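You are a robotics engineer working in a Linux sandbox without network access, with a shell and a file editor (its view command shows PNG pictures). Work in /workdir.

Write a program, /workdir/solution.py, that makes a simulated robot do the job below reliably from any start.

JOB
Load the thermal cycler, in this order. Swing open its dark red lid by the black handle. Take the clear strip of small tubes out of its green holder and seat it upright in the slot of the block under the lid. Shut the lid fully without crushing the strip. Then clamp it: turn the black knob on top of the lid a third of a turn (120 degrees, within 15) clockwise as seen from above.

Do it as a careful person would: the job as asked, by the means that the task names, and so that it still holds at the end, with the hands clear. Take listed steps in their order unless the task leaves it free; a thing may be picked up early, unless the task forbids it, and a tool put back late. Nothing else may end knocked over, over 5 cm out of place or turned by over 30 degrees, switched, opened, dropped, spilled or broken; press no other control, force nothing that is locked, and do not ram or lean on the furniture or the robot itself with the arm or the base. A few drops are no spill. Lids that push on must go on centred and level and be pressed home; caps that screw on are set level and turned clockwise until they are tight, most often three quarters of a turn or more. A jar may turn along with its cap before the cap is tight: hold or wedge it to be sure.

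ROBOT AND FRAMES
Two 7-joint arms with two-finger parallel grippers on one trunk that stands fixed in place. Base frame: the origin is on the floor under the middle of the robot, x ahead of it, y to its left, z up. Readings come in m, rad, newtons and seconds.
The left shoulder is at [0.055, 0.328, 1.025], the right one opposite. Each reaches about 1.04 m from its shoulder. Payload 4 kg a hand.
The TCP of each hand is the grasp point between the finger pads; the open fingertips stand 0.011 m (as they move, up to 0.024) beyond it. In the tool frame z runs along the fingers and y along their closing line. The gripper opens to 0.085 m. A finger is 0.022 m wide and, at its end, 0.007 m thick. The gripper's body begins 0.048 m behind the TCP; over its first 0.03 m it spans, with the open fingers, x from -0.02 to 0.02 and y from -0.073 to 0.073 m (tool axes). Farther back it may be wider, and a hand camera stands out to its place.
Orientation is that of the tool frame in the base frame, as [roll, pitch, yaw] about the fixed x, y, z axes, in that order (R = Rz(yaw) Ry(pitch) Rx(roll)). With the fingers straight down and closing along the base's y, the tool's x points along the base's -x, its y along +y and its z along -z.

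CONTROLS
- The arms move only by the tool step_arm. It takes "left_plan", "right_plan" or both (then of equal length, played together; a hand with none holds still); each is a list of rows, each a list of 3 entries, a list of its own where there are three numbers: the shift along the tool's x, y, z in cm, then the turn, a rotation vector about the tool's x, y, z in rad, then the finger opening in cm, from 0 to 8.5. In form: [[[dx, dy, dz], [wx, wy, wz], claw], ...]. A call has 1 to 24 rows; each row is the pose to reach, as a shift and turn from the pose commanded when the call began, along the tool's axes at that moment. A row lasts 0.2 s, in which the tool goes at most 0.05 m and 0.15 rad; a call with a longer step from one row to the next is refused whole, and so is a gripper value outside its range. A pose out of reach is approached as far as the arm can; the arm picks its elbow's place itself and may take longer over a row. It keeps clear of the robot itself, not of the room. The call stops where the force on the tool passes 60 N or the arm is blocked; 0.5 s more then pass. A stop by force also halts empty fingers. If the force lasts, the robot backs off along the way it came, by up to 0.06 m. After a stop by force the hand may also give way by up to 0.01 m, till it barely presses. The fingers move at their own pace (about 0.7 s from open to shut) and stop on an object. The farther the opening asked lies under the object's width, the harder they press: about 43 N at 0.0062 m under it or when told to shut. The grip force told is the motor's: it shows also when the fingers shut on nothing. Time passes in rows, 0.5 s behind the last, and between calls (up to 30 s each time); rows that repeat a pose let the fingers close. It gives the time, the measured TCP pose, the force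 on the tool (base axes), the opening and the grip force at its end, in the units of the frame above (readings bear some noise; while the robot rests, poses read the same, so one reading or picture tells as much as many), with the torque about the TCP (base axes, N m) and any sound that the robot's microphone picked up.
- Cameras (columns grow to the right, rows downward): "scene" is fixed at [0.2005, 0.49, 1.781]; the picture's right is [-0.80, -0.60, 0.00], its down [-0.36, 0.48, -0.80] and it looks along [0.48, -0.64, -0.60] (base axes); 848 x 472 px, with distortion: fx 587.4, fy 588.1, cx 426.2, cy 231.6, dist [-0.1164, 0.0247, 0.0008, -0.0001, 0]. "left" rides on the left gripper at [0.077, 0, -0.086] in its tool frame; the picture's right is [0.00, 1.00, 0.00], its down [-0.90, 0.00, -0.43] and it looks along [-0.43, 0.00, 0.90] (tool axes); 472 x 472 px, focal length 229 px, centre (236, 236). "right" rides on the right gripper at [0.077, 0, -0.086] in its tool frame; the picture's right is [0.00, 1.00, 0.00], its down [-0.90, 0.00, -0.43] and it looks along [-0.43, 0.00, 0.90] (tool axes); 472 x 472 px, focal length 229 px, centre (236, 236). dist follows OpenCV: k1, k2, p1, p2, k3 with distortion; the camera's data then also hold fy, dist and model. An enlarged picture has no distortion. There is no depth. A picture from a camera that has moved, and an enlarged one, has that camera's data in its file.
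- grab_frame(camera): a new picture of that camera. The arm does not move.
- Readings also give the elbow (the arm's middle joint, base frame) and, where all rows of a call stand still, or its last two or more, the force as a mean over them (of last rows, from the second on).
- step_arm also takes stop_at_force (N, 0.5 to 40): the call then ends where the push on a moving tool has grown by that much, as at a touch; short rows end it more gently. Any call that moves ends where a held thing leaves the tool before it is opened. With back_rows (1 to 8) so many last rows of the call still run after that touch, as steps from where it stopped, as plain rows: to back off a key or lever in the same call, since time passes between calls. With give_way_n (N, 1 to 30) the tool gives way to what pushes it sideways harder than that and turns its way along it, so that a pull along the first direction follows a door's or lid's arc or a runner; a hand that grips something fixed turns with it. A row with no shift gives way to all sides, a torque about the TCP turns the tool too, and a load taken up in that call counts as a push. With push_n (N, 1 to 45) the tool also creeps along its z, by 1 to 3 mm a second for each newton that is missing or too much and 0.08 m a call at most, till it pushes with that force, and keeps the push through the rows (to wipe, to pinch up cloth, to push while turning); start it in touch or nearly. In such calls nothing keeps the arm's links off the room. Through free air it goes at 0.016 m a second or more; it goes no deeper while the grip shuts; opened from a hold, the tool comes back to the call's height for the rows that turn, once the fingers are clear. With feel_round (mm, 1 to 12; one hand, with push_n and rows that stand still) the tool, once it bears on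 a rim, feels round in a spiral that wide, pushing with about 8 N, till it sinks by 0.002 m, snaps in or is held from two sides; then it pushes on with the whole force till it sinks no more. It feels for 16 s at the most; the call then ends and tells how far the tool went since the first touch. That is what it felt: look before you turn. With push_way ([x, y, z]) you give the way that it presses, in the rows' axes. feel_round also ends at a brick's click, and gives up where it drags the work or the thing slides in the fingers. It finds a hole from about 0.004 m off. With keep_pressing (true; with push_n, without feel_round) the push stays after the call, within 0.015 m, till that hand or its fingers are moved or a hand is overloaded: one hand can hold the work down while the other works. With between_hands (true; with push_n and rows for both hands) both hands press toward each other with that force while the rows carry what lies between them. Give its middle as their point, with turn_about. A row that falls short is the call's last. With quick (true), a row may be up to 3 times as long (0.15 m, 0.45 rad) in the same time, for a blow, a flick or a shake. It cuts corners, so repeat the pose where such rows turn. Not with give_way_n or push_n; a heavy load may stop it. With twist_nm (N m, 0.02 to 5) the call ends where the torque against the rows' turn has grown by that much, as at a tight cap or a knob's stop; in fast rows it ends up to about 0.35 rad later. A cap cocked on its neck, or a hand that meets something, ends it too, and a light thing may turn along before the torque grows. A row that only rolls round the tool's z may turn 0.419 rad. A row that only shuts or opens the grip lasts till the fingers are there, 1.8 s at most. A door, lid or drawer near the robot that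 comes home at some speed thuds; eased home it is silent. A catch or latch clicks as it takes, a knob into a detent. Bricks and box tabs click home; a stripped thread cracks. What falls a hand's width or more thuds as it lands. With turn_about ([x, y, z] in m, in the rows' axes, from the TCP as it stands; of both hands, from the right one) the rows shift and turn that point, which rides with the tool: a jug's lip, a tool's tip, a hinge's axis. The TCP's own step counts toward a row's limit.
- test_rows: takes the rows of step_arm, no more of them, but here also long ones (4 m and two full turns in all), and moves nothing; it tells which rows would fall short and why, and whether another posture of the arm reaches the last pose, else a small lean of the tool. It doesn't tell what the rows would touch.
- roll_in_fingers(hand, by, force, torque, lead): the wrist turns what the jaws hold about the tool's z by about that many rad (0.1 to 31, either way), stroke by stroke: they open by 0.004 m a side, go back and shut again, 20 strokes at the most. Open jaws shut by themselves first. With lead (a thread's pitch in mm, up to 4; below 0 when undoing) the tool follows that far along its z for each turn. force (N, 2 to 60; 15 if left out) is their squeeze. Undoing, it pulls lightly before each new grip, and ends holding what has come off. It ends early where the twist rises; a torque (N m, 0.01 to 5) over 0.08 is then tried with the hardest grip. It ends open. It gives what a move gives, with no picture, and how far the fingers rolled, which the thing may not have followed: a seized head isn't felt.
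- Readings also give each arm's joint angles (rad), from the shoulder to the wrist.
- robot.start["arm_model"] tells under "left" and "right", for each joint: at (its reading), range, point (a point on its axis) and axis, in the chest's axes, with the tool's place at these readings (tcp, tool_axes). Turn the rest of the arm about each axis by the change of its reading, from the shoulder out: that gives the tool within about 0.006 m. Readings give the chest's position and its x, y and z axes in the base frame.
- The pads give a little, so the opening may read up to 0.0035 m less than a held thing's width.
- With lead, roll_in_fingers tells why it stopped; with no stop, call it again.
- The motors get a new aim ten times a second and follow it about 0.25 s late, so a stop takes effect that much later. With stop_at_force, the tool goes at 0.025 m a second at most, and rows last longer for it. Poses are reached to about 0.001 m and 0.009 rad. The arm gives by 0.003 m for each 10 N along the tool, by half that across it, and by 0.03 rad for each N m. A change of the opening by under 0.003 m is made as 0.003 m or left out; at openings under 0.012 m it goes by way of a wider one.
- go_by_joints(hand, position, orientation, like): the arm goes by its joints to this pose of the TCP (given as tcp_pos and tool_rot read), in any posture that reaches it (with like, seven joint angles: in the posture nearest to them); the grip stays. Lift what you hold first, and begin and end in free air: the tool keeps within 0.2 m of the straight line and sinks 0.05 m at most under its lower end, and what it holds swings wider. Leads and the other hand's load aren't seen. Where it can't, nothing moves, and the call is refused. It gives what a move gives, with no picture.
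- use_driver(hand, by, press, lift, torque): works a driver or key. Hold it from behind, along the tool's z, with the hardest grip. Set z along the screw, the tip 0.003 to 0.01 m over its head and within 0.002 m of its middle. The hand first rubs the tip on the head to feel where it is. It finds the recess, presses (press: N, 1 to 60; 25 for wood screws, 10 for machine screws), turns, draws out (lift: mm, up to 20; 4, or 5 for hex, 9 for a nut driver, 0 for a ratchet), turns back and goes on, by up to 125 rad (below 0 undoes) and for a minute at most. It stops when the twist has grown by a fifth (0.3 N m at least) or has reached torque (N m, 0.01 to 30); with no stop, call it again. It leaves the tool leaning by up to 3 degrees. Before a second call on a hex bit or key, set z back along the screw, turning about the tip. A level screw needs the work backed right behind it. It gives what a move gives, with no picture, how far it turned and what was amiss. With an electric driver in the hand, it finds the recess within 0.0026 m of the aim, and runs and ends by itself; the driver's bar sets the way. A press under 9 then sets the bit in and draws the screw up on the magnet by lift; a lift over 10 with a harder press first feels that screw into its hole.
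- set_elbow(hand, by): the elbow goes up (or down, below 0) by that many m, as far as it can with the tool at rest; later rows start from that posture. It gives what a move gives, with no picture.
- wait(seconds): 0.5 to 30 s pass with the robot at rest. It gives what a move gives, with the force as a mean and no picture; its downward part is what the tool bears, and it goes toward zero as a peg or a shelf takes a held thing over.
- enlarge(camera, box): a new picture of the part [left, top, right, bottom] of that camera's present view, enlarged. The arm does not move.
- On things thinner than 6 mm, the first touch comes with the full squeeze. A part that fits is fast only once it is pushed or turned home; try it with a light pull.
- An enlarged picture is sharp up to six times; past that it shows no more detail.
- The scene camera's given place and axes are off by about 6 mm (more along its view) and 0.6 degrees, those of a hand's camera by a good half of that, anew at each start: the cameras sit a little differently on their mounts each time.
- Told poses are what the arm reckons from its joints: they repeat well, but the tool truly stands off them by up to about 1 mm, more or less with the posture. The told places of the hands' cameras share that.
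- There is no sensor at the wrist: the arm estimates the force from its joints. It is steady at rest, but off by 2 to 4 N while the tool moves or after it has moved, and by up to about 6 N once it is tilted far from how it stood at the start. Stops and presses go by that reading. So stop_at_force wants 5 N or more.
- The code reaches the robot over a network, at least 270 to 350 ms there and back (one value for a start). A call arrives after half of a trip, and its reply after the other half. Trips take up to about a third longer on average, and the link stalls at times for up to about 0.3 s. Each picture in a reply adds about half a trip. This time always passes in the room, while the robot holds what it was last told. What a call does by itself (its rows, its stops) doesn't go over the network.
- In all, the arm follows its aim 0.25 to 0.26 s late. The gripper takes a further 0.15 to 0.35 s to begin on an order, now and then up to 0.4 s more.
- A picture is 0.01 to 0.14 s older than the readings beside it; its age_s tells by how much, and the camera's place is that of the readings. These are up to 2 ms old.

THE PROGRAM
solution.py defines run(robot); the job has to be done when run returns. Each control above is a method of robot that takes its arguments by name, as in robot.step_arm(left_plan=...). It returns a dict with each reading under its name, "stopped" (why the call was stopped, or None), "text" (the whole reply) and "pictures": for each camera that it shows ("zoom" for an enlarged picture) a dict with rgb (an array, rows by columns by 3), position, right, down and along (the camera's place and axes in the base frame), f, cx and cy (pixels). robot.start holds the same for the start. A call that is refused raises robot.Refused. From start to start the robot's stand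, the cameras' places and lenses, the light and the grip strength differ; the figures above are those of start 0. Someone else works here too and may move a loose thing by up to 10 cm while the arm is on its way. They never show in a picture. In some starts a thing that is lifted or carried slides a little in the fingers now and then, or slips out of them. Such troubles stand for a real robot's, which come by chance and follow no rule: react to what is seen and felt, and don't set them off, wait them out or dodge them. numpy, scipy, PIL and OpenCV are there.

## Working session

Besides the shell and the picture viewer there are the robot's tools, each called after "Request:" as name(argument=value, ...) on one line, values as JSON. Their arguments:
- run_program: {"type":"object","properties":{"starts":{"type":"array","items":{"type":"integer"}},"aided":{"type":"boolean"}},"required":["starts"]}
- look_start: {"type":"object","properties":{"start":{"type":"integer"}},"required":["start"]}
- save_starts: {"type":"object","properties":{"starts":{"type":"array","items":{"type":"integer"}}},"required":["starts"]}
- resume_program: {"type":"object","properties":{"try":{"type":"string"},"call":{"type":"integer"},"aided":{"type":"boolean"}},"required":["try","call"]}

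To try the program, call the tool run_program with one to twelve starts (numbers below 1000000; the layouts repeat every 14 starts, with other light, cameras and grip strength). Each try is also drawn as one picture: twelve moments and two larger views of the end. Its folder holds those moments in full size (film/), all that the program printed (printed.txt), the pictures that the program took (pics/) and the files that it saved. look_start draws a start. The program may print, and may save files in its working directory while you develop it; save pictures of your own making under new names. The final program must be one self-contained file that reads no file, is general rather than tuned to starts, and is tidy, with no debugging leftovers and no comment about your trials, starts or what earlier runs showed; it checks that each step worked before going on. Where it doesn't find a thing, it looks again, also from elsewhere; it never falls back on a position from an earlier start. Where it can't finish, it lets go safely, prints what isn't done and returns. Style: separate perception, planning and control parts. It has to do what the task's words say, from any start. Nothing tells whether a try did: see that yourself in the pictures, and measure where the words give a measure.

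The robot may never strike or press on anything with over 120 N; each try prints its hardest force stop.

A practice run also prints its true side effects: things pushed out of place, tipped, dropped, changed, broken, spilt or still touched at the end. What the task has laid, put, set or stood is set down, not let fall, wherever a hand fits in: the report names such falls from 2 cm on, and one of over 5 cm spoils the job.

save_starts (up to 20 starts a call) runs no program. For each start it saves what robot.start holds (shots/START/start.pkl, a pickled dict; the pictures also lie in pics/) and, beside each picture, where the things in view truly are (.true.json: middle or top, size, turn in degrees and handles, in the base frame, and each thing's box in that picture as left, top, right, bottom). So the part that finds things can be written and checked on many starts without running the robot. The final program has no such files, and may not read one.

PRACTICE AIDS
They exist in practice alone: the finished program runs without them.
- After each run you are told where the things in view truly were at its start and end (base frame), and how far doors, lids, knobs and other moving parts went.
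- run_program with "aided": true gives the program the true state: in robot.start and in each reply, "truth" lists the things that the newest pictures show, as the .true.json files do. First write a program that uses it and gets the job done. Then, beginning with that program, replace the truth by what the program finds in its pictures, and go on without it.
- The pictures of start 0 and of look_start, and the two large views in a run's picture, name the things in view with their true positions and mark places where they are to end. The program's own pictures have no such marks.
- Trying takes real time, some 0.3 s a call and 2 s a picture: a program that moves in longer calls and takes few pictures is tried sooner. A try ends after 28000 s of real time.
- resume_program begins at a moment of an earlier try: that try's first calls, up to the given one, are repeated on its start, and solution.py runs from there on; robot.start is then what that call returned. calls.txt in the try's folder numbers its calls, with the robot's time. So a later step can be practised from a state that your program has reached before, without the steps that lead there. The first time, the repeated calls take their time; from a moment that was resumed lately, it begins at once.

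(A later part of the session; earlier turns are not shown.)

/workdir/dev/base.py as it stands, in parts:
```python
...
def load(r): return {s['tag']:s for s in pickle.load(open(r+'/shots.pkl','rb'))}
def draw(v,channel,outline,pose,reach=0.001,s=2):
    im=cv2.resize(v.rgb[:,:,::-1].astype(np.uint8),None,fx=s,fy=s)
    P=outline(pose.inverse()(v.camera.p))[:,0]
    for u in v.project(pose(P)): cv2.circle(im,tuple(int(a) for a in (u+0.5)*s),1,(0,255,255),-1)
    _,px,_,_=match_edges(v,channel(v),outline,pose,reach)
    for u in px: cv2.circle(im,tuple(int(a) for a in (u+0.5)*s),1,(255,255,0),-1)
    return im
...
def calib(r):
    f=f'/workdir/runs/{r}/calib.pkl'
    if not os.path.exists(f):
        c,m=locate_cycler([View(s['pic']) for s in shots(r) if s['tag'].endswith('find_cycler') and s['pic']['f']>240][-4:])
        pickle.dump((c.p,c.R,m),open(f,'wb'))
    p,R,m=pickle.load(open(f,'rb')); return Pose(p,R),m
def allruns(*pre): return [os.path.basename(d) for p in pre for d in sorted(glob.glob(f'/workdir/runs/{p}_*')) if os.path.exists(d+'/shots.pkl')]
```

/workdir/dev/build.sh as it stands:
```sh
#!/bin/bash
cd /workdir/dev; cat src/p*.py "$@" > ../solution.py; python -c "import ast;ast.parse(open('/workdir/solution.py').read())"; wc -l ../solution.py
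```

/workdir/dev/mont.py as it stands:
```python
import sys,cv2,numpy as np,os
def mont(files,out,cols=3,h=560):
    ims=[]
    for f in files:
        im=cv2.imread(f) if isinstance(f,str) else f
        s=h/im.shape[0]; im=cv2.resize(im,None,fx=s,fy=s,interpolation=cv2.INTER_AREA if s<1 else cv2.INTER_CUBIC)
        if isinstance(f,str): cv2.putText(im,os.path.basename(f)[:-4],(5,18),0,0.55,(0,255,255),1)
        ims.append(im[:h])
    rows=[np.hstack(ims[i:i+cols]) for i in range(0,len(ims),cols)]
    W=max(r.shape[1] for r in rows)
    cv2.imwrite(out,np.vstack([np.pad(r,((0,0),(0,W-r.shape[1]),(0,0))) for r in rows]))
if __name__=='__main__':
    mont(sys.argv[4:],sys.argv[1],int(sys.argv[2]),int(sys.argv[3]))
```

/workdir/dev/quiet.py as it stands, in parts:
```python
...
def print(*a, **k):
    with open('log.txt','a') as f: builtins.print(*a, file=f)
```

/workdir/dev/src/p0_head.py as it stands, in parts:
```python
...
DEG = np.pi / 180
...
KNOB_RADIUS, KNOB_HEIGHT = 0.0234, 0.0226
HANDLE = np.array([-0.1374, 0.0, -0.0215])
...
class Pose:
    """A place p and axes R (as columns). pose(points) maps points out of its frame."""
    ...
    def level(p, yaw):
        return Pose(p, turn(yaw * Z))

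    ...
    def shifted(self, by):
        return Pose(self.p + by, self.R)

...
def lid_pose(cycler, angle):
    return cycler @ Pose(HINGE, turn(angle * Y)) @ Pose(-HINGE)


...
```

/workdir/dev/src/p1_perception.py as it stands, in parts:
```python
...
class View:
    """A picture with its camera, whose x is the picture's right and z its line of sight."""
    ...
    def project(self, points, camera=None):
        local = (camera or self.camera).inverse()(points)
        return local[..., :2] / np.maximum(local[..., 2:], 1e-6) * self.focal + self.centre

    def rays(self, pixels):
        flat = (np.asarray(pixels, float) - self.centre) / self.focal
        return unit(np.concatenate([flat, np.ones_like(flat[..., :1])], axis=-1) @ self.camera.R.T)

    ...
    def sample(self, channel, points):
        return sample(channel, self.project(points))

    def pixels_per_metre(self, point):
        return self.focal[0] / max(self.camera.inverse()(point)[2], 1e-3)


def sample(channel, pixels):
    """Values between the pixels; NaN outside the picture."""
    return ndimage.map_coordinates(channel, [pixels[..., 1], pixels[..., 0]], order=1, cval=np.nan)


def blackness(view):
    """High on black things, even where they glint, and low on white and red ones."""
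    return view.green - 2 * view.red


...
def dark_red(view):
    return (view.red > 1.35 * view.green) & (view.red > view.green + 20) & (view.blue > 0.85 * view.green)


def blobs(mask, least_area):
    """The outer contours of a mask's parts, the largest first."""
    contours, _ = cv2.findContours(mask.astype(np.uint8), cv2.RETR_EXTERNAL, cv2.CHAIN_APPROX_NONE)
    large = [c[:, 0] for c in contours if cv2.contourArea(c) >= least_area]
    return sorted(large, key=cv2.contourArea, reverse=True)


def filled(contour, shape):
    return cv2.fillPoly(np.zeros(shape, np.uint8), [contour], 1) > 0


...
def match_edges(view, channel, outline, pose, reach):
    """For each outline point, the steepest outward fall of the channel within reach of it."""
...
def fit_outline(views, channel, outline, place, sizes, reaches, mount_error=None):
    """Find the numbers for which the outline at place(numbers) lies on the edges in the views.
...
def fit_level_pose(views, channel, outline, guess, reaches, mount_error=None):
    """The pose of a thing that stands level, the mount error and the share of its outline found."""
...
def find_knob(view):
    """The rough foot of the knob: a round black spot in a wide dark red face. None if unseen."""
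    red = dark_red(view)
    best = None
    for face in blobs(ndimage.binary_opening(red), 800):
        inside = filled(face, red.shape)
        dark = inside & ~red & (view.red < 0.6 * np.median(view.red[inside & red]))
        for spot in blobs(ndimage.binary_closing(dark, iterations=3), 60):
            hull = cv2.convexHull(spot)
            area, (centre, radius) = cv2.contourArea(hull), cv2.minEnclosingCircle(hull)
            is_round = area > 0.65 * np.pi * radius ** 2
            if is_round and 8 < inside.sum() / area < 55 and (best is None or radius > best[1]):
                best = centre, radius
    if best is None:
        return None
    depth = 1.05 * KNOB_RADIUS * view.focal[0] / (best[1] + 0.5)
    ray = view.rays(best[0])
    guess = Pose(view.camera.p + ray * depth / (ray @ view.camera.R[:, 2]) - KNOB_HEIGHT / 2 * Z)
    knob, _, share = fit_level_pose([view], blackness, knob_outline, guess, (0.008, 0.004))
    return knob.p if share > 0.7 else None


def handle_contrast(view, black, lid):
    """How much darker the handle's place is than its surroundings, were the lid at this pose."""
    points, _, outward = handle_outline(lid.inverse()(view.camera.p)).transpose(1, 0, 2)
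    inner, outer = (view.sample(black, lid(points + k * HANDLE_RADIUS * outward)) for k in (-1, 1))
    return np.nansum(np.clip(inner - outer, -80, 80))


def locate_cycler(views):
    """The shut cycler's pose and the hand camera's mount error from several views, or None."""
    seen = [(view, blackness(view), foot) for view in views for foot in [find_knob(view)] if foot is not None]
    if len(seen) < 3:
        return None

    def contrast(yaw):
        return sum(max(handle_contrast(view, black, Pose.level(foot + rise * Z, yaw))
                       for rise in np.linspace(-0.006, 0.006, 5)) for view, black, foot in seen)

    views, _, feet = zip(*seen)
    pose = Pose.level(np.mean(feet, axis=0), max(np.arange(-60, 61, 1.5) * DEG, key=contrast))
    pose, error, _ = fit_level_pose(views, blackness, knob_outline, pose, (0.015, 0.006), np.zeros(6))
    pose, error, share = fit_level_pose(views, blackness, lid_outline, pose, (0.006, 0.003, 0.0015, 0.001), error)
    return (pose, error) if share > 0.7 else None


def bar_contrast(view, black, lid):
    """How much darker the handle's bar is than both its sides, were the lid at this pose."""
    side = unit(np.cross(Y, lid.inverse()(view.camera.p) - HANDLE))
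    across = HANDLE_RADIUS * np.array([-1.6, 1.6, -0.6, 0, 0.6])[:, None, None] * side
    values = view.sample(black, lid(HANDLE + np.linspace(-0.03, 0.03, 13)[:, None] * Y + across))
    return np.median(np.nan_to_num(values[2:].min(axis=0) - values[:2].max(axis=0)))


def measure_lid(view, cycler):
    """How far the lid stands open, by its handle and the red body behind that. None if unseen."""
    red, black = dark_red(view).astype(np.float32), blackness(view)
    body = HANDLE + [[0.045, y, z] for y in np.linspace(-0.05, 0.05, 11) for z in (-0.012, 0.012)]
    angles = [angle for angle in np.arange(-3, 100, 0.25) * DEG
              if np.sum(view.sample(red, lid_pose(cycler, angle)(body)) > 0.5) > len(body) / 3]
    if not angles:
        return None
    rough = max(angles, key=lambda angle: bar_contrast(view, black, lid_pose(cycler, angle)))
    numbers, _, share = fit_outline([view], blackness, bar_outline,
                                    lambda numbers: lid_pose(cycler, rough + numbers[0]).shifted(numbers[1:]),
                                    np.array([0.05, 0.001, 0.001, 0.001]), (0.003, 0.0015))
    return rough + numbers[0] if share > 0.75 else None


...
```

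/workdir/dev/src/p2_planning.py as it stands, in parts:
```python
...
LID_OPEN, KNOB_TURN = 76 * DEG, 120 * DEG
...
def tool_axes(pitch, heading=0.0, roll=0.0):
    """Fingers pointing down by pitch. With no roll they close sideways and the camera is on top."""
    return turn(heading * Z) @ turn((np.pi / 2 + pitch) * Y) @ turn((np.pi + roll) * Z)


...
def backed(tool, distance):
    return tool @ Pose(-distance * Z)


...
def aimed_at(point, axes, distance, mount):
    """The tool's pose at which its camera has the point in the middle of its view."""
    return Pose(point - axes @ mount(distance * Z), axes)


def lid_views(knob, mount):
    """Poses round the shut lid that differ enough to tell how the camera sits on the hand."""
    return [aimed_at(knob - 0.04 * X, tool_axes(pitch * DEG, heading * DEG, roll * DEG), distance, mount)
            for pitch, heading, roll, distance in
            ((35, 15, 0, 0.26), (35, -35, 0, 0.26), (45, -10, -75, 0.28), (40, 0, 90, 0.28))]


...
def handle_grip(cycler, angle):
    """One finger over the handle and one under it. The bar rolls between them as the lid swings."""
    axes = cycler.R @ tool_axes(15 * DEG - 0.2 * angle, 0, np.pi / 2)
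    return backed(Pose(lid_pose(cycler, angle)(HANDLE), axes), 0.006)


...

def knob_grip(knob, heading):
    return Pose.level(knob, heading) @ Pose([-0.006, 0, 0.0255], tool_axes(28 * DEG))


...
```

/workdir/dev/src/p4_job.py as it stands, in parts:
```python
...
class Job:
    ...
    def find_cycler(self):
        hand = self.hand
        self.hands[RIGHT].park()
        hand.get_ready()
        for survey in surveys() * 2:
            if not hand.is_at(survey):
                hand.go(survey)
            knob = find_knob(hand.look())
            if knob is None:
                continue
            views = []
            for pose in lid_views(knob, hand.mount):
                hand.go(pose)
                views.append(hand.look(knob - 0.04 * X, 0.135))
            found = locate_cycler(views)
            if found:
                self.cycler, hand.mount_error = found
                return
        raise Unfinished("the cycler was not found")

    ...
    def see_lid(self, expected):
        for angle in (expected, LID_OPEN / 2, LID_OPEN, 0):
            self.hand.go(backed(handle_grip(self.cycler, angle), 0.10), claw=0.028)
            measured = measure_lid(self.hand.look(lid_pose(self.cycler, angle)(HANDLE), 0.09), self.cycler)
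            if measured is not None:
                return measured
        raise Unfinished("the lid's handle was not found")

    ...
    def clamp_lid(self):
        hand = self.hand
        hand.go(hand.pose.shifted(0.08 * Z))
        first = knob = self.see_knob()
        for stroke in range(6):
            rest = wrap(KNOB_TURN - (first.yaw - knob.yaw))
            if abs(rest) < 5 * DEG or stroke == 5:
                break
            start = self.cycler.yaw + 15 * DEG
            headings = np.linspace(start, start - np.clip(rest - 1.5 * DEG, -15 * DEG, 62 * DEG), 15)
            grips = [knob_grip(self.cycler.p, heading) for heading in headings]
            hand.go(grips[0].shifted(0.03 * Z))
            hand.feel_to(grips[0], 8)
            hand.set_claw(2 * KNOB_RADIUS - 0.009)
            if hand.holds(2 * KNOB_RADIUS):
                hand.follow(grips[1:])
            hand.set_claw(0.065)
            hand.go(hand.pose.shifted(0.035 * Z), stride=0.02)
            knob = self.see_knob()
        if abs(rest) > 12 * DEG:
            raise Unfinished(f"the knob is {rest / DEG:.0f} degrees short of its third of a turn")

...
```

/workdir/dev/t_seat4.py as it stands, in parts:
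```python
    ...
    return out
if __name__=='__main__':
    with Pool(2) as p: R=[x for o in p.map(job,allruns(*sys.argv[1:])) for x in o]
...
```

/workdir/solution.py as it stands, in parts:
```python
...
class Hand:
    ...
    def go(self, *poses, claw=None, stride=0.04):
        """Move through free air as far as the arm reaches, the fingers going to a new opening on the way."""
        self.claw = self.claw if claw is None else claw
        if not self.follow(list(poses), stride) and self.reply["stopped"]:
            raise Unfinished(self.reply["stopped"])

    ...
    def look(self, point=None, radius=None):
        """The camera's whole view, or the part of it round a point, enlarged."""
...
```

```bash
cd /workdir/dev; cat ../runs/029_start50/pics/006_zoom.json; echo; cat > pj.py <<'E'
from base import *
import json
from PIL import Image
def picj(run,name):
    f=f'/workdir/runs/{run}/pics/{name}'
    d=json.load(open(f+'.json')); d['rgb']=np.array(Image.open(f+'.png').convert('RGB')); return d
def names(run): return sorted(os.path.basename(f)[:-4] for f in glob.glob(f'/workdir/runs/{run}/pics/*.png'))
def row(ims,h,out='/workdir/my/a.png',cols=None):
    ims=[cv2.resize(np.clip(i,0,255).astype(np.uint8),(int(i.shape[1]*h/i.shape[0]),h),interpolation=cv2.INTER_AREA) for i in ims]
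    cols=cols or len(ims)
    while len(ims)%cols: ims.append(ims[0]*0)
    cv2.imwrite(out,np.vstack([np.hstack(ims[k:k+cols]) for k in range(0,len(ims),cols)])[:,:,::-1])
E
python - <<'E'
from pj import *
r='029_start50'
N=names(r)[3:21]
for n in N:
    v=View(picj(r,n)); print(n,find_knob(v))
row([picj(r,n)['rgb'] for n in ['006_zoom','009_zoom','011_zoom','014_zoom']],320)
E
```

```text
{"position": [0.7524, 0.1041, 1.3146], "right": [0.2545, -0.9671, -0.0029], "down": [-0.8417, -0.22, -0.4931], "along": [0.4763, 0.1279, -0.87], "f": 458.2, "cx": 238.0, "cy": 238.0, "age_s": 0.04}
004_left [0.91 0.14 1.09]
006_zoom [0.9  0.14 1.1 ]
009_zoom [0.9  0.14 1.1 ]
011_zoom [0.9  0.14 1.1 ]
014_zoom [0.9  0.14 1.1 ]
016_left None
019_left None
022_left None
024_left [0.91 0.14 1.09]
027_zoom [0.9  0.14 1.1 ]
029_zoom [0.9  0.14 1.1 ]
032_zoom [0.9  0.14 1.09]
035_zoom [0.9  0.14 1.1 ]
037_left [0.88 0.13 1.12]
040_zoom [0.9  0.14 1.1 ]
043_zoom [0.9  0.14 1.1 ]
045_zoom [0.9  0.14 1.09]
048_zoom [0.9  0.14 1.1 ]
```

View /workdir/my/a.png

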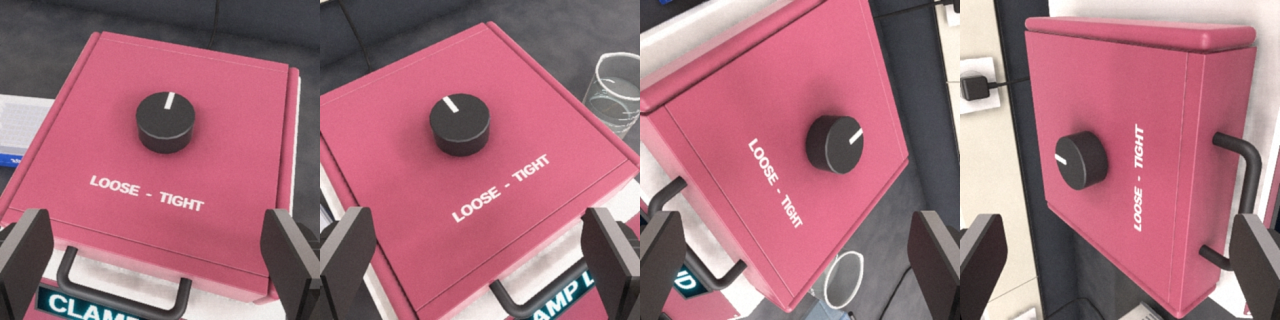

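```bash
cd /workdir/dev; cat > t_c2.py <<'E'
from pj import *
from multiprocessing import Pool
import re
def lc(views):
    seen = [(view, blackness(view), foot) for view in views for foot in [find_knob(view)] if foot is not None]
    if len(seen) < 3: return None
    def contrast(yaw):
        return sum(max(handle_contrast(view, black, Pose.level(foot + rise * Z, yaw))
                       for rise in np.linspace(-0.006, 0.006, 5)) for view, black, foot in seen)
    views, _, feet = zip(*seen)
    pose = Pose.level(np.mean(feet, axis=0), max(np.arange(-60, 61, 1.5) * DEG, key=contrast))
    y0=pose.yaw
    pose, error, s0 = fit_level_pose(views, blackness, knob_outline, pose, (0.015, 0.006), np.zeros(6))
    pose, error, share = fit_level_pose(views, blackness, lid_outline, pose, (0.006, 0.003, 0.0015, 0.001), error)
    def sh(v,o):
        P,px,nm,n=match_edges(v,blackness(v),o,pose,0.001); return np.sum(np.abs(np.sum((v.project(pose(P))-px)*nm,axis=1))<1.5)/n
    return pose,error,len(seen),y0,share,[sh(v,knob_outline) for v in views],[sh(v,handle_outline) for v in views]
def job(r):
    N=names(r)[3:]; out=[]
    sets=[N[i+1:i+5] for i in range(min(len(N)-4,16 if '50' in r else 1)) if N[i].endswith('left') and all(n.endswith('zoom') for n in N[i+1:i+5])]
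    for S in sets:
        x=lc([View(picj(r,n)) for n in S]); k=find_knob(View(picj(r,N[N.index(S[0])-1])))
        out.append(f'{r[9:]} k0 {np.round((k-x[0].p)*1000)} p {np.round(x[0].p*1000,1).tolist()} yaw {x[0].yaw/DEG:.1f} n{x[2]} y0 {x[3]/DEG:.0f} share {x[4]:.2f} K{np.round(x[5],2)} H{np.round(x[6],2)}')
        pickle.dump((x[0].p,x[0].R,x[1]),open(f'/workdir/runs/{r}/calib.pkl','wb'))
    return out
if __name__=='__main__':
    R=[os.path.basename(d) for p in sys.argv[1:] for d in sorted(glob.glob(f'/workdir/runs/{p}_*'))]
    with Pool(2) as p:
        for o in p.map(job,R): print('\n'.join(o))
E
python t_c2.py 028 029
```

```text
38 k0 [ 8.  1. -9.] p [900.5, 90.6, 1097.9] yaw 0.1 n4 y0 -2 share 0.90 K[0.98 0.98 1.   0.98] H[0.73 0.82 0.89 0.91]
39 k0 [ 6. -3. -5.] p [900.2, 139.5, 1097.8] yaw -0.0 n4 y0 -2 share 0.90 K[0.98 0.98 0.98 0.95] H[0.73 0.91 0.82 0.89]
40 k0 [  3.   0. -10.] p [900.6, 140.9, 1097.5] yaw 0.3 n4 y0 -2 share 0.89 K[0.98 0.98 0.98 0.98] H[0.73 0.84 0.73 0.98]
41 k0 [ 4. -3.  0.] p [899.0, 139.6, 1097.8] yaw 0.0 n4 y0 -2 share 0.90 K[0.98 1.   0.98 0.98] H[0.8  0.73 0.89 0.91]
42 k0 [ 15.  -2. -14.] p [849.4, 90.2, 1097.7] yaw 0.2 n4 y0 -0 share 0.81 K[0.98 0.98 1.   1.  ] H[0.73 0.8  0.64 0.84]
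43 k0 [ 11.  -0. -10.] p [899.5, 90.9, 1097.2] yaw 0.1 n4 y0 -0 share 0.87 K[0.98 0.98 0.98 0.98] H[0.73 0.73 0.86 0.8 ]
44 k0 [12. -0. -2.] p [899.4, 140.9, 1098.2] yaw 0.0 n4 y0 -0 share 0.86 K[0.98 0.98 1.   0.98] H[0.73 0.82 0.66 0.77]
45 k0 [ 7. -0. -8.] p [849.0, 88.5, 1097.4] yaw -0.0 n4 y0 -2 share 0.90 K[0.98 0.98 0.98 0.95] H[0.73 0.84 0.89 0.89]
46 k0 [ 7. -0. -2.] p [900.4, 89.6, 1097.5] yaw 0.1 n4 y0 -0 share 0.85 K[0.98 0.98 1.   0.98] H[0.73 0.68 0.68 0.77]
47 k0 [  8.  -4. -11.] p [897.9, 141.1, 1099.3] yaw 0.1 n4 y0 -2 share 0.90 K[0.98 0.98 1.   1.  ] H[0.73 0.89 0.73 0.95]
48 k0 [ 5.  1. -7.] p [850.1, 91.1, 1098.2] yaw 0.0 n4 y0 -2 share 0.88 K[0.98 0.98 0.98 0.98] H[0.73 0.77 0.77 0.91]
49 k0 [ 5. -1. -9.] p [899.9, 90.0, 1098.1] yaw -0.0 n4 y0 -2 share 0.90 K[0.98 0.98 1.   0.98] H[0.73 0.84 0.82 0.91]
50 k0 [ 15.  -0. -12.] p [900.2, 138.7, 1098.6] yaw -1.0 n4 y0 -0 share 0.65 K[0.98 0.98 0.98 1.  ] H[0.36 0.43 0.27 0.27]
50 k0 [ 14.  -0. -11.] p [900.2, 138.7, 1098.4] yaw -1.1 n4 y0 -0 share 0.65 K[0.98 0.98 1.   1.  ] H[0.34 0.52 0.25 0.25]
50 k0 [-20. -10.  18.] p [899.7, 138.6, 1098.5] yaw -0.0 n4 y0 -0 share 0.95 K[0.98 0.98 0.98 0.98] H[1.   0.73 1.   1.  ]
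51 k0 [  5.   5. -12.] p [849.4, 89.8, 1097.1] yaw -0.0 n4 y0 -0 share 0.89 K[0.98 0.98 0.98 1.  ] H[0.73 0.68 0.91 0.91]
52 k0 [0. 2. 4.] p [900.0, 91.4, 1101.0] yaw 0.2 n4 y0 -2 share 0.90 K[0.98 0.98 0.98 0.98] H[0.75 0.73 0.93 0.93]
53 k0 [ 3. -2. -2.] p [898.0, 138.9, 1098.6] yaw -0.1 n4 y0 -2 share 0.93 K[0.98 0.98 0.98 1.  ] H[0.75 0.82 0.98 1.  ]
54 k0 [ 1.  1. -0.] p [900.3, 140.4, 1098.0] yaw -0.1 n4 y0 -0 share 0.91 K[0.98 0.98 0.98 0.95] H[0.73 0.84 0.95 0.93]
55 k0 [ 5.  1. -1.] p [898.6, 142.0, 1098.4] yaw 0.2 n4 y0 -2 share 0.88 K[0.98 1.   0.98 0.98] H[0.73 0.75 0.73 0.91]
56 k0 [ 5. -4.  0.] p [850.3, 90.1, 1098.3] yaw 0.1 n4 y0 -0 share 0.89 K[0.98 1.   1.   0.98] H[0.75 0.73 0.82 0.89]
57 k0 [ 10.   2. -10.] p [898.6, 89.4, 1098.8] yaw 0.1 n4 y0 -2 share 0.90 K[0.98 0.98 0.98 0.98] H[0.73 0.82 0.91 0.91]
58 k0 [11. -5. -9.] p [901.1, 139.7, 1096.0] yaw 0.1 n4 y0 -0 share 0.87 K[0.98 0.98 0.98 0.95] H[0.73 0.84 0.68 0.86]
59 k0 [ 0. -1.  2.] p [849.3, 89.0, 1098.3] yaw -0.0 n4 y0 -0 share 0.90 K[0.98 1.   0.98 0.98] H[0.73 0.73 0.95 0.93]
60 k0 [ 7. -7. -3.] p [899.8, 91.3, 1098.3] yaw 0.1 n4 y0 -0 share 0.91 K[0.98 1.   1.   1.  ] H[0.73 0.89 0.82 0.89]
61 k0 [  9.  -1. -10.] p [900.7, 141.3, 1098.2] yaw -0.0 n4 y0 -2 share 0.88 K[0.98 0.98 1.   1.  ] H[0.73 0.7  0.8  0.89]
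```

```bash
cd /workdir/dev; python - <<'E'
from t_c2 import *
r='029_start50'
V=[View(picj(r,n)) for n in ['006_zoom','009_zoom','011_zoom','014_zoom']]
seen = [(view, blackness(view), foot) for view in V for foot in [find_knob(view)]]
print([np.round(s[2]*1000,1) for s in seen])
pose = Pose.level(np.mean([s[2] for s in seen], axis=0), 0)
pose, error, s0 = fit_level_pose(V, blackness, knob_outline, pose, (0.015, 0.006), np.zeros(6))
print(pose.p*1000,pose.yaw/DEG,error*1000,s0)
ims=[draw(v,blackness,lid_outline,pose,0.006,1)[:,:,::-1] for v in V]
for re in (0.006,0.003,0.0015,0.001):
    pose, error, s0 = fit_level_pose(V, blackness, lid_outline, pose, (re,), error)
    print(pose.p*1000,pose.yaw/DEG,error*1000,s0)
p,R,m=pickle.load(open(f'/workdir/runs/{r}/calib.pkl','rb')); print(p*1000,m*1000)
ims+=[draw(v,blackness,lid_outline,pose,0.001,1)[:,:,::-1] for v in V]
row(ims,330,cols=4)
E
```

```text
[array([ 902.6,  140.8, 1095.5]), array([ 903.1,  138.3, 1096.9]), array([ 901.7,  138. , 1095. ]), array([ 904.1,  138.7, 1096.9])]
[ 900.1   138.34 1098.19] -4.545857971467262 [ 1.8   1.02 -1.42 -0.66 -1.25 -0.6 ] 0.98125
[ 900.45  138.38 1098.24] -2.6024439594740065 [ 3.01  1.64 -2.79  2.24 -5.18 -4.85] 0.5565476190476191
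[ 900.24  138.68 1098.48] -1.2737324606760658 [  3.     1.42  -3.12   1.09  -5.49 -10.18] 0.6071428571428571
[ 900.18  138.84 1098.47] -0.7704554040220609 [  2.48   1.49  -3.29   1.15  -3.58 -14.32] 0.6398809523809523
[ 900.12  138.99 1098.57] -0.5887015877613637 [  1.9    0.93  -3.53  -1.04  -1.58 -16.37] 0.6547619047619048
[ 899.74  138.57 1098.47] [ 1.18 -0.43 -3.68 -6.18  0.58 -3.41]
```

View /workdir/my/a.png

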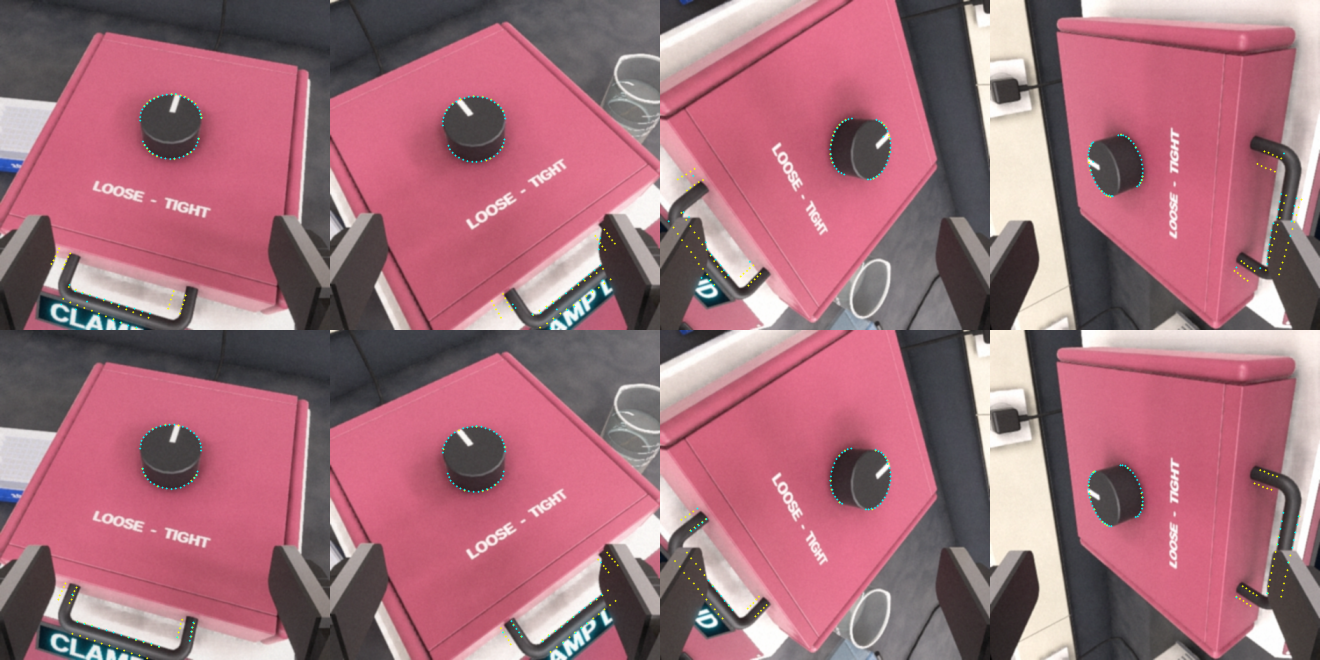

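```bash
cd /workdir/dev; python - <<'E'
p='src/p1_perception.py'; s=open(p).read()
old=s[s.index("def locate_cycler"):s.index("def bar_contrast")]
new='''def locate_cycler(views):
    """The shut cycler's pose and the hand camera's mount error from several views, or None."""
    seen = [(view, blackness(view), foot) for view in views for foot in [find_knob(view)] if foot is not None]
    if len(seen) < 3:
        return None
    views, _, feet = zip(*seen)
    knob, error, _ = fit_level_pose(views, blackness, knob_outline, Pose(np.mean(feet, axis=0)), (0.015, 0.006),
                                    np.zeros(6))
    pose = max((Pose.level(knob.p + rise * Z, yaw * DEG) for yaw in range(-60, 61) for rise in (-0.003, 0, 0.003)),
               key=lambda lid: sum(handle_contrast(view, black, lid) for view, black, _ in seen))
    pose, error, share = fit_level_pose(views, blackness, lid_outline, pose, (0.006, 0.003, 0.0015, 0.001), error)
    return (pose, error) if share > 0.7 else None


'''
s=s.replace(old,new); open(p,'w').write(s)
E
cat > t_c3.py <<'E'
from pj import *
from multiprocessing import Pool
import base
SH=[]
_f=base.fit_level_pose
def spy(*a,**k):
    r=_f(*a,**k); SH.append(r[2]); return r
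base.fit_level_pose=spy
def job(r):
    N=names(r)[3:]; out=[]
    sets=[N[i+1:i+5] for i in range(min(len(N)-4,16 if r=='029_start50' else 1)) if N[i].endswith('left') and all(n.endswith('zoom') for n in N[i+1:i+5])]
    for S in sets:
        x=locate_cycler([View(picj(r,n)) for n in S])
        if x is None: out.append((r,np.nan,np.nan,np.nan,np.nan,SH[-1])); continue
        e=(x[0].p-np.r_[np.round((x[0].p[:2]-[0,0.04])/0.05)*0.05+[0,0.04],1.098])*1000
        out.append((r,*e,x[0].yaw/DEG,SH[-1]))
        pickle.dump((x[0].p,x[0].R,x[1]),open(f'/workdir/runs/{r}/calib2.pkl','wb'))
    return out
if __name__=='__main__':
    R={}
    for p in sys.argv[1:]:
        for d in sorted(glob.glob(f'/workdir/runs/{p}_*')): R[d.split('_')[-1]]=os.path.basename(d)
    with Pool(2) as p: O=[x for o in p.map(job,list(R.values())) for x in o]
    A=np.array([o[1:] for o in O]); print(len(A),'none',np.isnan(A[:,0]).sum(),'mean',np.nanmean(A,0),'sd',np.nanstd(A,0),'max',np.nanmax(np.abs(A),0))
    for o in sorted(O,key=lambda o:o[5])[:5]+[o for o in O if o[0] in('029_start50','028_start42')]: print(o[0],np.round(o[1:],2))
E
python t_c3.py '01[2-9]' '02[0-9]'
python - <<'E'
from pj import *
row([picj('029_start53',n)['rgb'] for n in ['077_zoom','080_zoom','082_zoom','084_zoom']]+[picj('029_start52',n)['rgb'] for n in names('029_start52')[-7:-5]],220)
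print(names('029_start52')[-8:])
E
```

```text
62 none 0 mean [-0.17 -0.01 -0.01  0.03  0.89] sd [0.86 1.06 0.96 0.1  0.03] max [2.35 4.2  3.55 0.3  0.95]
017_start33 [-0.52 -0.2  -0.79  0.07  0.82]
024_start18 [-0.45 -4.2   0.04 -0.09  0.83]
029_start50 [ 0.04 -1.46  0.6  -0.12  0.83]
029_start50 [-0.11 -1.36  0.64 -0.13  0.84]
024_start12 [ 0.13 -0.05 -0.77 -0.05  0.84]
028_start42 [-0.69  0.21 -0.16  0.06  0.86]
029_start50 [ 0.04 -1.46  0.6  -0.12  0.83]
029_start50 [-0.11 -1.36  0.64 -0.13  0.84]
029_start50 [-0.26 -1.43  0.47 -0.    0.95]
['050_zoom', '057_zoom', '063_zoom', '065_zoom', '077_zoom', '081_zoom', '091_zoom', '101_zoom']
```

View /workdir/my/a.png

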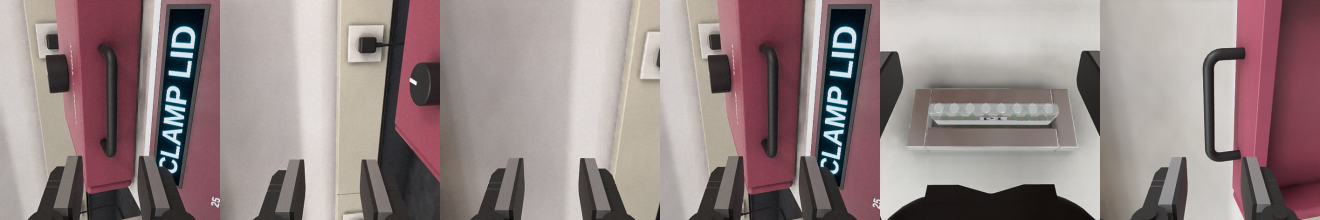

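```bash
cd /workdir/dev; cat > t_l2.py <<'E'
from pj import *
from multiprocessing import Pool
import base
SH=[]
_f=base.fit_outline
def spy(*a,**k):
    r=_f(*a,**k); SH.append(r); return r
base.fit_outline=spy
def lidviews(r):
    p,R,m=pickle.load(open(f'/workdir/runs/{r}/calib2.pkl','rb')); c=Pose(p,R)
    for n in names(r)[8:]:
        if not n.endswith('zoom'): continue
        d=picj(r,n)
        if abs(d['down'][1])<0.6 or abs(d['along'][2])>0.45: continue
        v=View(d,m); low=v.camera.p[2]<1.2
        if 1.17<v.camera.p[2]<1.26: continue
        yield n,v,c,low
def job(r):
    out=[]
    for n,v,c,low in lidviews(r):
        SH.clear(); a=measure_lid(v,c)
        out.append((r,n,low,np.nan if a is None else a/DEG,SH[-1][2] if SH else np.nan))
    return out
if __name__=='__main__':
    R=[os.path.basename(d) for d in sorted(glob.glob('/workdir/runs/*/calib2.pkl')) for d in [os.path.dirname(d)]]
    with Pool(2) as p: O=[x for o in p.map(job,R) for x in o]
    pickle.dump(O,open('/tmp/O.pkl','wb'))
    for low in (True,False):
        A=np.array([o[3:] for o in O if o[2]==low]); print('low' if low else 'high',len(A),'none',np.isnan(A[:,0]).sum(),'angle',np.nanpercentile(A[:,0],[0,5,50,95,100]),'share',np.sort(A[:,1])[:14])
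    for o in O:
        if not o[4]>0.85 or o[0][9:] in('55','40'): print(o[:3],np.round(o[3:],2))
E
python t_l2.py
```

```text
low 113 none 1 angle [-0.34 -0.16  0.01  0.2   0.29] share [0.   0.96 0.96 0.96 0.96 0.96 0.96 0.96 0.96 0.96 0.96 0.96 0.96 0.96]
high 113 none 2 angle [75.66 76.52 77.56 78.43 78.86] share [0.46 1.   1.   1.   1.   1.   1.   1.   1.   1.   1.   1.   1.   1.  ]
('028_start40', '016_zoom', np.True_) [0.13 0.96]
('028_start40', '026_zoom', np.False_) [77.5  1. ]
('028_start40', '063_zoom', np.False_) [77.35  1.  ]
('028_start40', '075_zoom', np.True_) [0.11 1.  ]
('029_start52', '063_zoom', np.False_) [ nan 0.46]
('029_start53', '077_zoom', np.True_) [nan  0.]
('029_start53', '082_zoom', np.False_) [nan nan]
('029_start55', '017_zoom', np.True_) [0.04 1.  ]
('029_start55', '027_zoom', np.False_) [77.46  1.  ]
('029_start55', '064_zoom', np.False_) [77.33  1.  ]
('029_start55', '076_zoom', np.True_) [0.16 1.  ]
```

```bash
cd /workdir/dev; python - <<'E'
from t_l2 import *
ims=[]
for r,name in (('029_start52','063_zoom'),('029_start53','077_zoom'),('029_start53','084_zoom')):
    for n,v,c,low in lidviews(r):
        if n!=name: continue
        red, black = dark_red(v).astype(np.float32), blackness(v)
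        body = HANDLE + [[0.045, y, z] for y in np.linspace(-0.05, 0.05, 11) for z in (-0.012, 0.012)]
        T=[(a/DEG,bar_contrast(v,black,lid_pose(c,a)),np.sum(v.sample(red,lid_pose(c,a)(body))>0.5)) for a in np.arange(-3,100,0.25)*DEG]
        T=np.array(T); ok=T[T[:,2]>22/3]
        print(r,n,'best',ok[np.argsort(-ok[:,1])[:5]].round(2).tolist(),'all',T[np.argsort(-T[:,1])[:3]].round(2).tolist())
        a=ok[np.argmax(ok[:,1]),0]*DEG
        SH.clear(); measure_lid(v,c); print(SH[-1][0]*[1/DEG,1000,1000,1000],SH[-1][2])
        ims.append(draw(v,blackness,bar_outline,lid_pose(c,a),0.003,1)[:,:,::-1])
row(ims,400)
E
```

```text
029_start52 063_zoom best [[81.75, 13.83, 22.0], [55.25, 12.84, 10.0], [82.5, 12.57, 22.0], [82.25, 12.3, 22.0], [55.0, 11.82, 9.0]] all [[81.75, 13.83, 22.0], [55.25, 12.84, 10.0], [82.5, 12.57, 22.0]]
[ 0.91  0.01 -0.    1.56] 0.4583333333333333
029_start53 077_zoom best [[-0.5, 79.4, 12.0], [0.0, 78.4, 12.0], [-0.25, 68.68, 12.0], [0.25, 41.56, 12.0], [9.25, -2.11, 11.0]] all [[-0.5, 79.4, 12.0], [0.0, 78.4, 12.0], [-0.25, 68.68, 12.0]]
[0. 0. 0. 0.] 0.0
029_start53 084_zoom best [[0.0, 80.92, 12.0], [-0.5, 71.48, 12.0], [-0.25, 66.36, 12.0], [0.25, 48.72, 12.0], [9.25, -2.2, 11.0]] all [[0.0, 80.92, 12.0], [-0.5, 71.48, 12.0], [-0.25, 66.36, 12.0]]
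[-0.11 -0.01  0.   -0.  ] 0.9583333333333334
```

View /workdir/my/a.png

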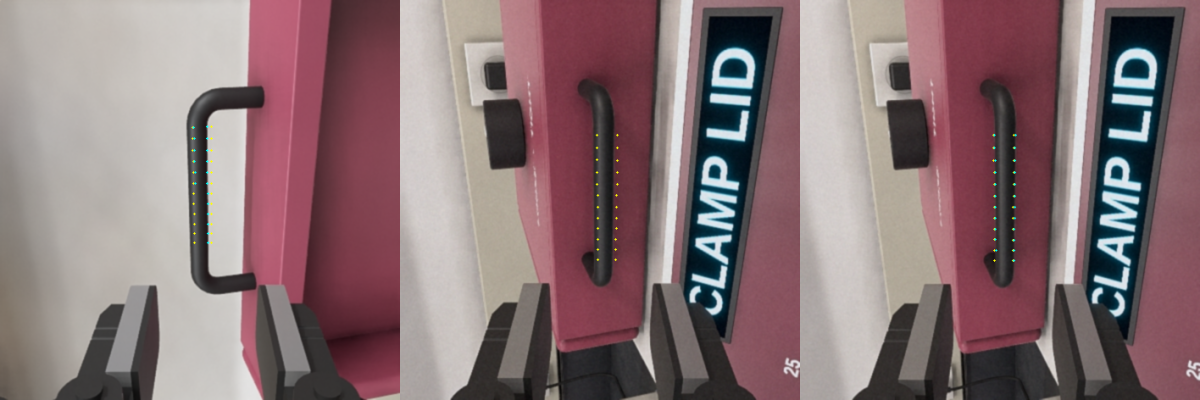

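```bash
cd /workdir/dev; python - <<'E'
from t_l2 import *
_ls=base.least_squares
def ls(f,x,**k):
    r=_ls(f,x,**k); print('   ls',x,'->',r.x,'cost',0.5*np.sum(f(x)**2).round(2),round(r.cost,2),r.nfev,r.status,len(r.fun)); return r
base.least_squares=ls
for r,name,a in (('029_start53','077_zoom',-0.5),('029_start52','063_zoom',81.75)):
    for n,v,c,low in lidviews(r):
        if n!=name: continue
        pose=lid_pose(c,a*DEG); black=blackness(v)
        print(r,'ppm at lid origin',v.pixels_per_metre(pose.p),'at handle',v.pixels_per_metre(pose(HANDLE)))
        P,px,nm,k=match_edges(v,black,bar_outline,pose,0.003); print(np.sum((v.project(pose(P))-px)*nm,axis=1).round(1))
        measure_lid(v,c)
E
```

```text
029_start53 ppm at lid origin 1675.3836424331655 at handle 2634.576512742264
[]
   ls [0. 0. 0. 0.] -> [0. 0. 0. 0.] cost 0.0 0.0 1 1 4
   ls [0. 0. 0. 0.] -> [0. 0. 0. 0.] cost 0.0 0.0 1 1 4
029_start52 ppm at lid origin 2041.3620143102846 at handle 2381.072631692496
[1.6 2.2 2.  1.9 2.2 2.3 4.6 4.5 4.5 4.4 4.5 4.1 3.8 3.6 3.6 3.5 3.6 3.5]
   ls [0. 0. 0. 0.] -> [ 1.86  0.24 -0.02  1.72] cost 25.81 13.4 15 0 22
   ls [ 1.86  0.24 -0.02  1.72] -> [ 0.32  0.01 -0.    1.56] cost 9.725 3.57 15 0 16
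```

```bash
cd /workdir/dev; cat > t_l3.py <<'E'
from t_l2 import *
def ml(view, cycler, reaches, rises, sig):
    red, black = dark_red(view).astype(np.float32), blackness(view)
    body = HANDLE + [[0.045, y, z] for y in np.linspace(-0.05, 0.05, 11) for z in (-0.012, 0.012)]
    angles = [angle for angle in np.arange(-3, 100, 0.25) * DEG
              if np.sum(view.sample(red, lid_pose(cycler, angle)(body)) > 0.5) > len(body) / 3]
    if not angles: return np.nan
    rough,_ = max(product(angles,rises), key=lambda a: bar_contrast(view, black, lid_pose(cycler, a[0]).shifted(a[1]*Z)))
    numbers, _, share = fit_outline([view], blackness, bar_outline,
                                    lambda numbers: lid_pose(cycler, rough + numbers[0]).shifted(numbers[1:]),
                                    np.array([0.05, sig, sig, sig]), reaches)
    return (rough + numbers[0])/DEG if share > 0.75 else np.nan
VAR={'A':((0.003,0.0015),(0,),0.001),'B':((0.006,0.003,0.0015),(0,),0.001),'C':((0.006,0.003,0.0015),(-0.002,0,0.002),0.001),'D':((0.006,0.003,0.0015),(-0.002,0,0.002),0.002)}
def job(r):
    out=[]; rng=np.random.default_rng(sum(map(ord,r)))
    for n,v,c,low in lidviews(r):
        if (r,n)==('029_start53','082_zoom'): continue
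        for s in (0,0.0015):
            cc=c.shifted(rng.normal(0,1,3)*s)
            out.append((low,s,*[ml(v,cc,*a) for a in VAR.values()]))
    return out
if __name__=='__main__':
    R=[os.path.basename(os.path.dirname(d)) for d in sorted(glob.glob('/workdir/runs/*/calib2.pkl'))]
    with Pool(2) as p: O=np.array([x for o in p.map(job,R) for x in o],float)
    for low in (1,0):
        for s in (0,0.0015):
            A=O[(O[:,0]==low)&(O[:,1]==s),2:]
            for k,name in enumerate(VAR): print('low' if low else 'high',s,name,len(A),'none',np.isnan(A[:,k]).sum(),np.nanpercentile(A[:,k],[0,5,50,95,100]))
E
time python t_l3.py
```

```text
low 0 A 113 none 1 [-0.34 -0.16  0.01  0.2   0.29]
low 0 B 113 none 0 [-0.34 -0.16  0.01  0.2   0.29]
low 0 C 113 none 1 [-0.34 -0.16  0.01  0.2   0.29]
low 0 D 113 none 1 [-0.33 -0.16  0.02  0.2   0.3 ]
low 0.0015 A 113 none 1 [-0.75 -0.52 -0.    0.57  0.97]
low 0.0015 B 113 none 0 [-0.76 -0.53  0.01  0.57  0.97]
low 0.0015 C 113 none 0 [-0.76 -0.52  0.01  0.57  0.97]
low 0.0015 D 113 none 0 [-0.7  -0.52  0.    0.59  0.98]
high 0 A 112 none 1 [75.66 76.52 77.56 78.43 78.86]
high 0 B 112 none 0 [75.66 76.49 77.56 78.4  78.87]
high 0 C 112 none 0 [75.5  76.34 77.39 78.15 78.49]
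high 0 D 112 none 0 [75.42 76.17 77.28 78.03 78.31]
high 0.0015 A 112 none 17 [75.48 76.14 77.49 78.56 78.97]
high 0.0015 B 112 none 11 [75.5  76.2  77.51 78.54 78.98]
high 0.0015 C 112 none 3 [75.35 76.11 77.45 78.56 78.67]
high 0.0015 D 112 none 3 [75.34 76.04 77.31 78.39 78.46]
real	0m56.572s
user	1m46.626s
sys	0m0.529s
```

```bash
cd /workdir/dev; cat > t_k2.py <<'E'
from pj import *
def fk(view):
    red = dark_red(view); out=[]
    for face in blobs(ndimage.binary_opening(red), 800):
        inside = filled(face, red.shape)
        dark = inside & ~red & (view.red < 0.6 * np.median(view.red[inside & red]))
        for spot in blobs(ndimage.binary_closing(dark, iterations=3), 60):
            hull = cv2.convexHull(spot)
            area, (centre, radius) = cv2.contourArea(hull), cv2.minEnclosingCircle(hull)
            depth = 1.05 * KNOB_RADIUS * view.focal[0] / (radius + 0.5)
            ray = view.rays(centre)
            guess = Pose(view.camera.p + ray * depth / (ray @ view.camera.R[:, 2]) - KNOB_HEIGHT / 2 * Z)
            knob, _, share = fit_level_pose([view], blackness, knob_outline, guess, (0.008, 0.004))
            out.append((area/(np.pi*radius**2),inside.sum()/area,radius,share,*centre,*knob.p))
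    return out
if __name__=='__main__':
    R=[os.path.basename(os.path.dirname(d)) for d in sorted(glob.glob('/workdir/runs/*/calib2.pkl'))]
    A=[]
    for r in R:
        p=pickle.load(open(f'/workdir/runs/{r}/calib2.pkl','rb'))[0]
        o=fk(View(picj(r,names(r)[3]))); A.append(min(o,key=lambda x:np.linalg.norm(x[6:]-p))[:4])
    print(np.percentile(A,[0,5,50,95,100],axis=0))
    for n in ('016_left','019_left','022_left','037_left'): print(n,np.round(fk(View(picj('029_start50',n))),2).tolist())
    row([picj('029_start50',n)['rgb'] for n in ('016_left','019_left','022_left')]+[np.array(Image.open(glob.glob('/workdir/runs/029_start55/film/11_*')[0]).convert('RGB'))],270)
E
python t_k2.py
```

```text
[[ 0.84 21.95 11.44  1.  ]
 [ 0.85 23.48 11.76  1.  ]
 [ 0.88 25.32 12.35  1.  ]
 [ 0.91 27.66 13.47  1.  ]
 [ 0.91 28.   13.67  1.  ]]
016_left [[0.73, 23.83, 15.89, 0.32, 81.5, 179.5, 0.86, 0.12, 1.13], [0.72, 14.65, 9.02, 0.7, 182.31, 275.28, 0.77, 0.05, 0.83]]
019_left []
022_left [[0.72, 24.7, 15.4, 0.62, 396.0, 169.5, 0.87, 0.16, 1.12]]
037_left [[0.73, 25.06, 15.52, 0.85, 82.0, 181.0, 0.88, 0.13, 1.12], [0.71, 14.44, 9.22, 0.72, 184.22, 275.05, 0.76, 0.05, 0.84]]
```

View /workdir/my/a.png

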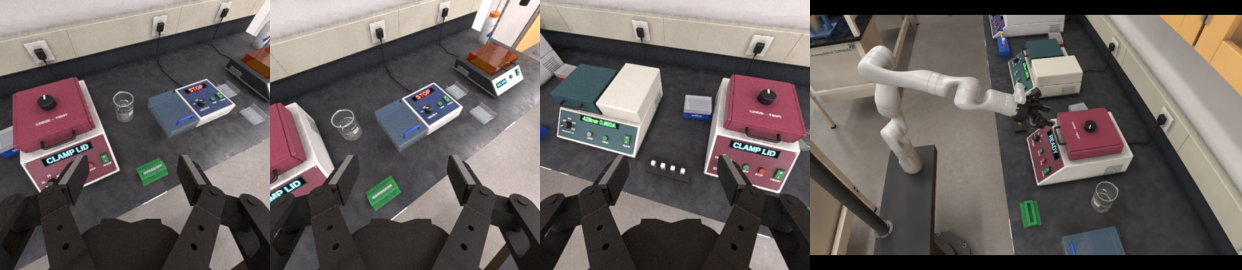

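```bash
cd /workdir/dev; python - <<'E'
def sub(p,pairs):
    s=open(p).read()
    for old,new in pairs:
        assert s.count(old)==1,old; s=s.replace(old,new)
    open(p,'w').write(s)
sub('src/p1_perception.py',[
("""    depth = 1.05 * KNOB_RADIUS * view.focal[0] / (best[1] + 0.5)
    ray = view.rays(best[0])
    guess = Pose(view.camera.p + ray * depth / (ray @ view.camera.R[:, 2]) - KNOB_HEIGHT / 2 * Z)
""","""    ray = view.rays(best[0])
    distance = 1.05 * KNOB_RADIUS * view.focal[0] / (best[1] + 0.5) / (ray @ view.camera.R[:, 2]) ** 2
    guess = Pose(view.camera.p + distance * ray - KNOB_HEIGHT / 2 * Z)
"""),
("np.array([0.05, 0.001, 0.001, 0.001]), (0.003, 0.0015))","np.array([0.05, 0.001, 0.001, 0.001]), (0.006, 0.003, 0.0015))")])
sub('src/p2_planning.py',[
('''def lid_views(knob, mount):
    """Poses round the shut lid that differ enough to tell how the camera sits on the hand."""
    return [aimed_at(knob - 0.04 * X, tool_axes(''','''def lid_views(point, mount):
    """Poses round a point on the shut lid that differ enough to tell how the camera sits on the hand."""
    return [aimed_at(point, tool_axes('''),
('''def knob_grip(knob, heading):
    return Pose.level(knob, heading) @ Pose([-0.006, 0, 0.0255], tool_axes(28 * DEG))
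''','''def knob_stroke(cycler, angle):
    """Grips that turn the knob clockwise by an angle. They sink a little, which keeps the lid down."""
    return [cycler @ Pose.level(-0.0015 * done * Z, 15 * DEG - done * angle)
            @ Pose([-0.006, 0, 0.0255], tool_axes(28 * DEG)) for done in np.linspace(0, 1, 15)]
''')])
sub('src/p4_job.py',[
("""            views = []
            for pose in lid_views(knob, hand.mount):
                hand.go(pose)
                views.append(hand.look(knob - 0.04 * X, 0.135))
""","""            views, point = [], knob - 0.055 * X
            for pose in lid_views(point, hand.mount):
                hand.go(pose)
                views.append(hand.look(point, 0.135))
"""),
("""        for angle in (expected, LID_OPEN / 2, LID_OPEN, 0):
            self.hand.go(backed(handle_grip(self.cycler, angle), 0.10), claw=0.028)
""","""        for angle, back in ((expected, 0.10), (expected, 0.13), (LID_OPEN / 2, 0.10), (LID_OPEN - expected, 0.10)):
            self.hand.go(backed(handle_grip(self.cycler, angle), back), claw=0.028)
"""),
("""            start = self.cycler.yaw + 15 * DEG
            headings = np.linspace(start, start - np.clip(rest - 1.5 * DEG, -15 * DEG, 62 * DEG), 15)
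            grips = [knob_grip(self.cycler.p, heading) for heading in headings]
""","""            grips = knob_stroke(self.cycler, np.clip(rest - 1.5 * DEG, -15 * DEG, 62 * DEG))
""")])
E
python - <<'E'
from pj import *
for n in ('016_left','019_left','022_left','037_left'): print(n,find_knob(View(picj('029_start50',n))))
R=[os.path.basename(os.path.dirname(d)) for d in sorted(glob.glob('/workdir/runs/*/calib2.pkl'))]
A=[]
for r in R:
    p=pickle.load(open(f'/workdir/runs/{r}/calib2.pkl','rb'))[0]; k=find_knob(View(picj(r,names(r)[3]))); A.append((k-p)*1000 if k is not None else [np.nan]*3)
print(np.isnan(A).sum(),np.nanpercentile(A,[0,50,100],axis=0))
E
python t_c3.py '01[2-9]' '02[0-9]' | head -3; ./build.sh; awk 'length>120' ../solution.py
```

```text
016_left [0.91 0.14 1.09]
019_left None
022_left [0.91 0.14 1.09]
037_left [0.91 0.14 1.09]
0 [[ -0.55  -7.5  -18.14]
 [  7.85  -0.94  -5.69]
 [ 20.84   4.6    4.95]]
62 none 0 mean [-0.17 -0.01 -0.01  0.03  0.89] sd [0.86 1.06 0.96 0.1  0.03] max [2.35 4.2  3.55 0.3  0.95]
017_start33 [-0.52 -0.2  -0.79  0.07  0.82]
024_start18 [-0.45 -4.2   0.04 -0.09  0.83]
1266 ../solution.py
```

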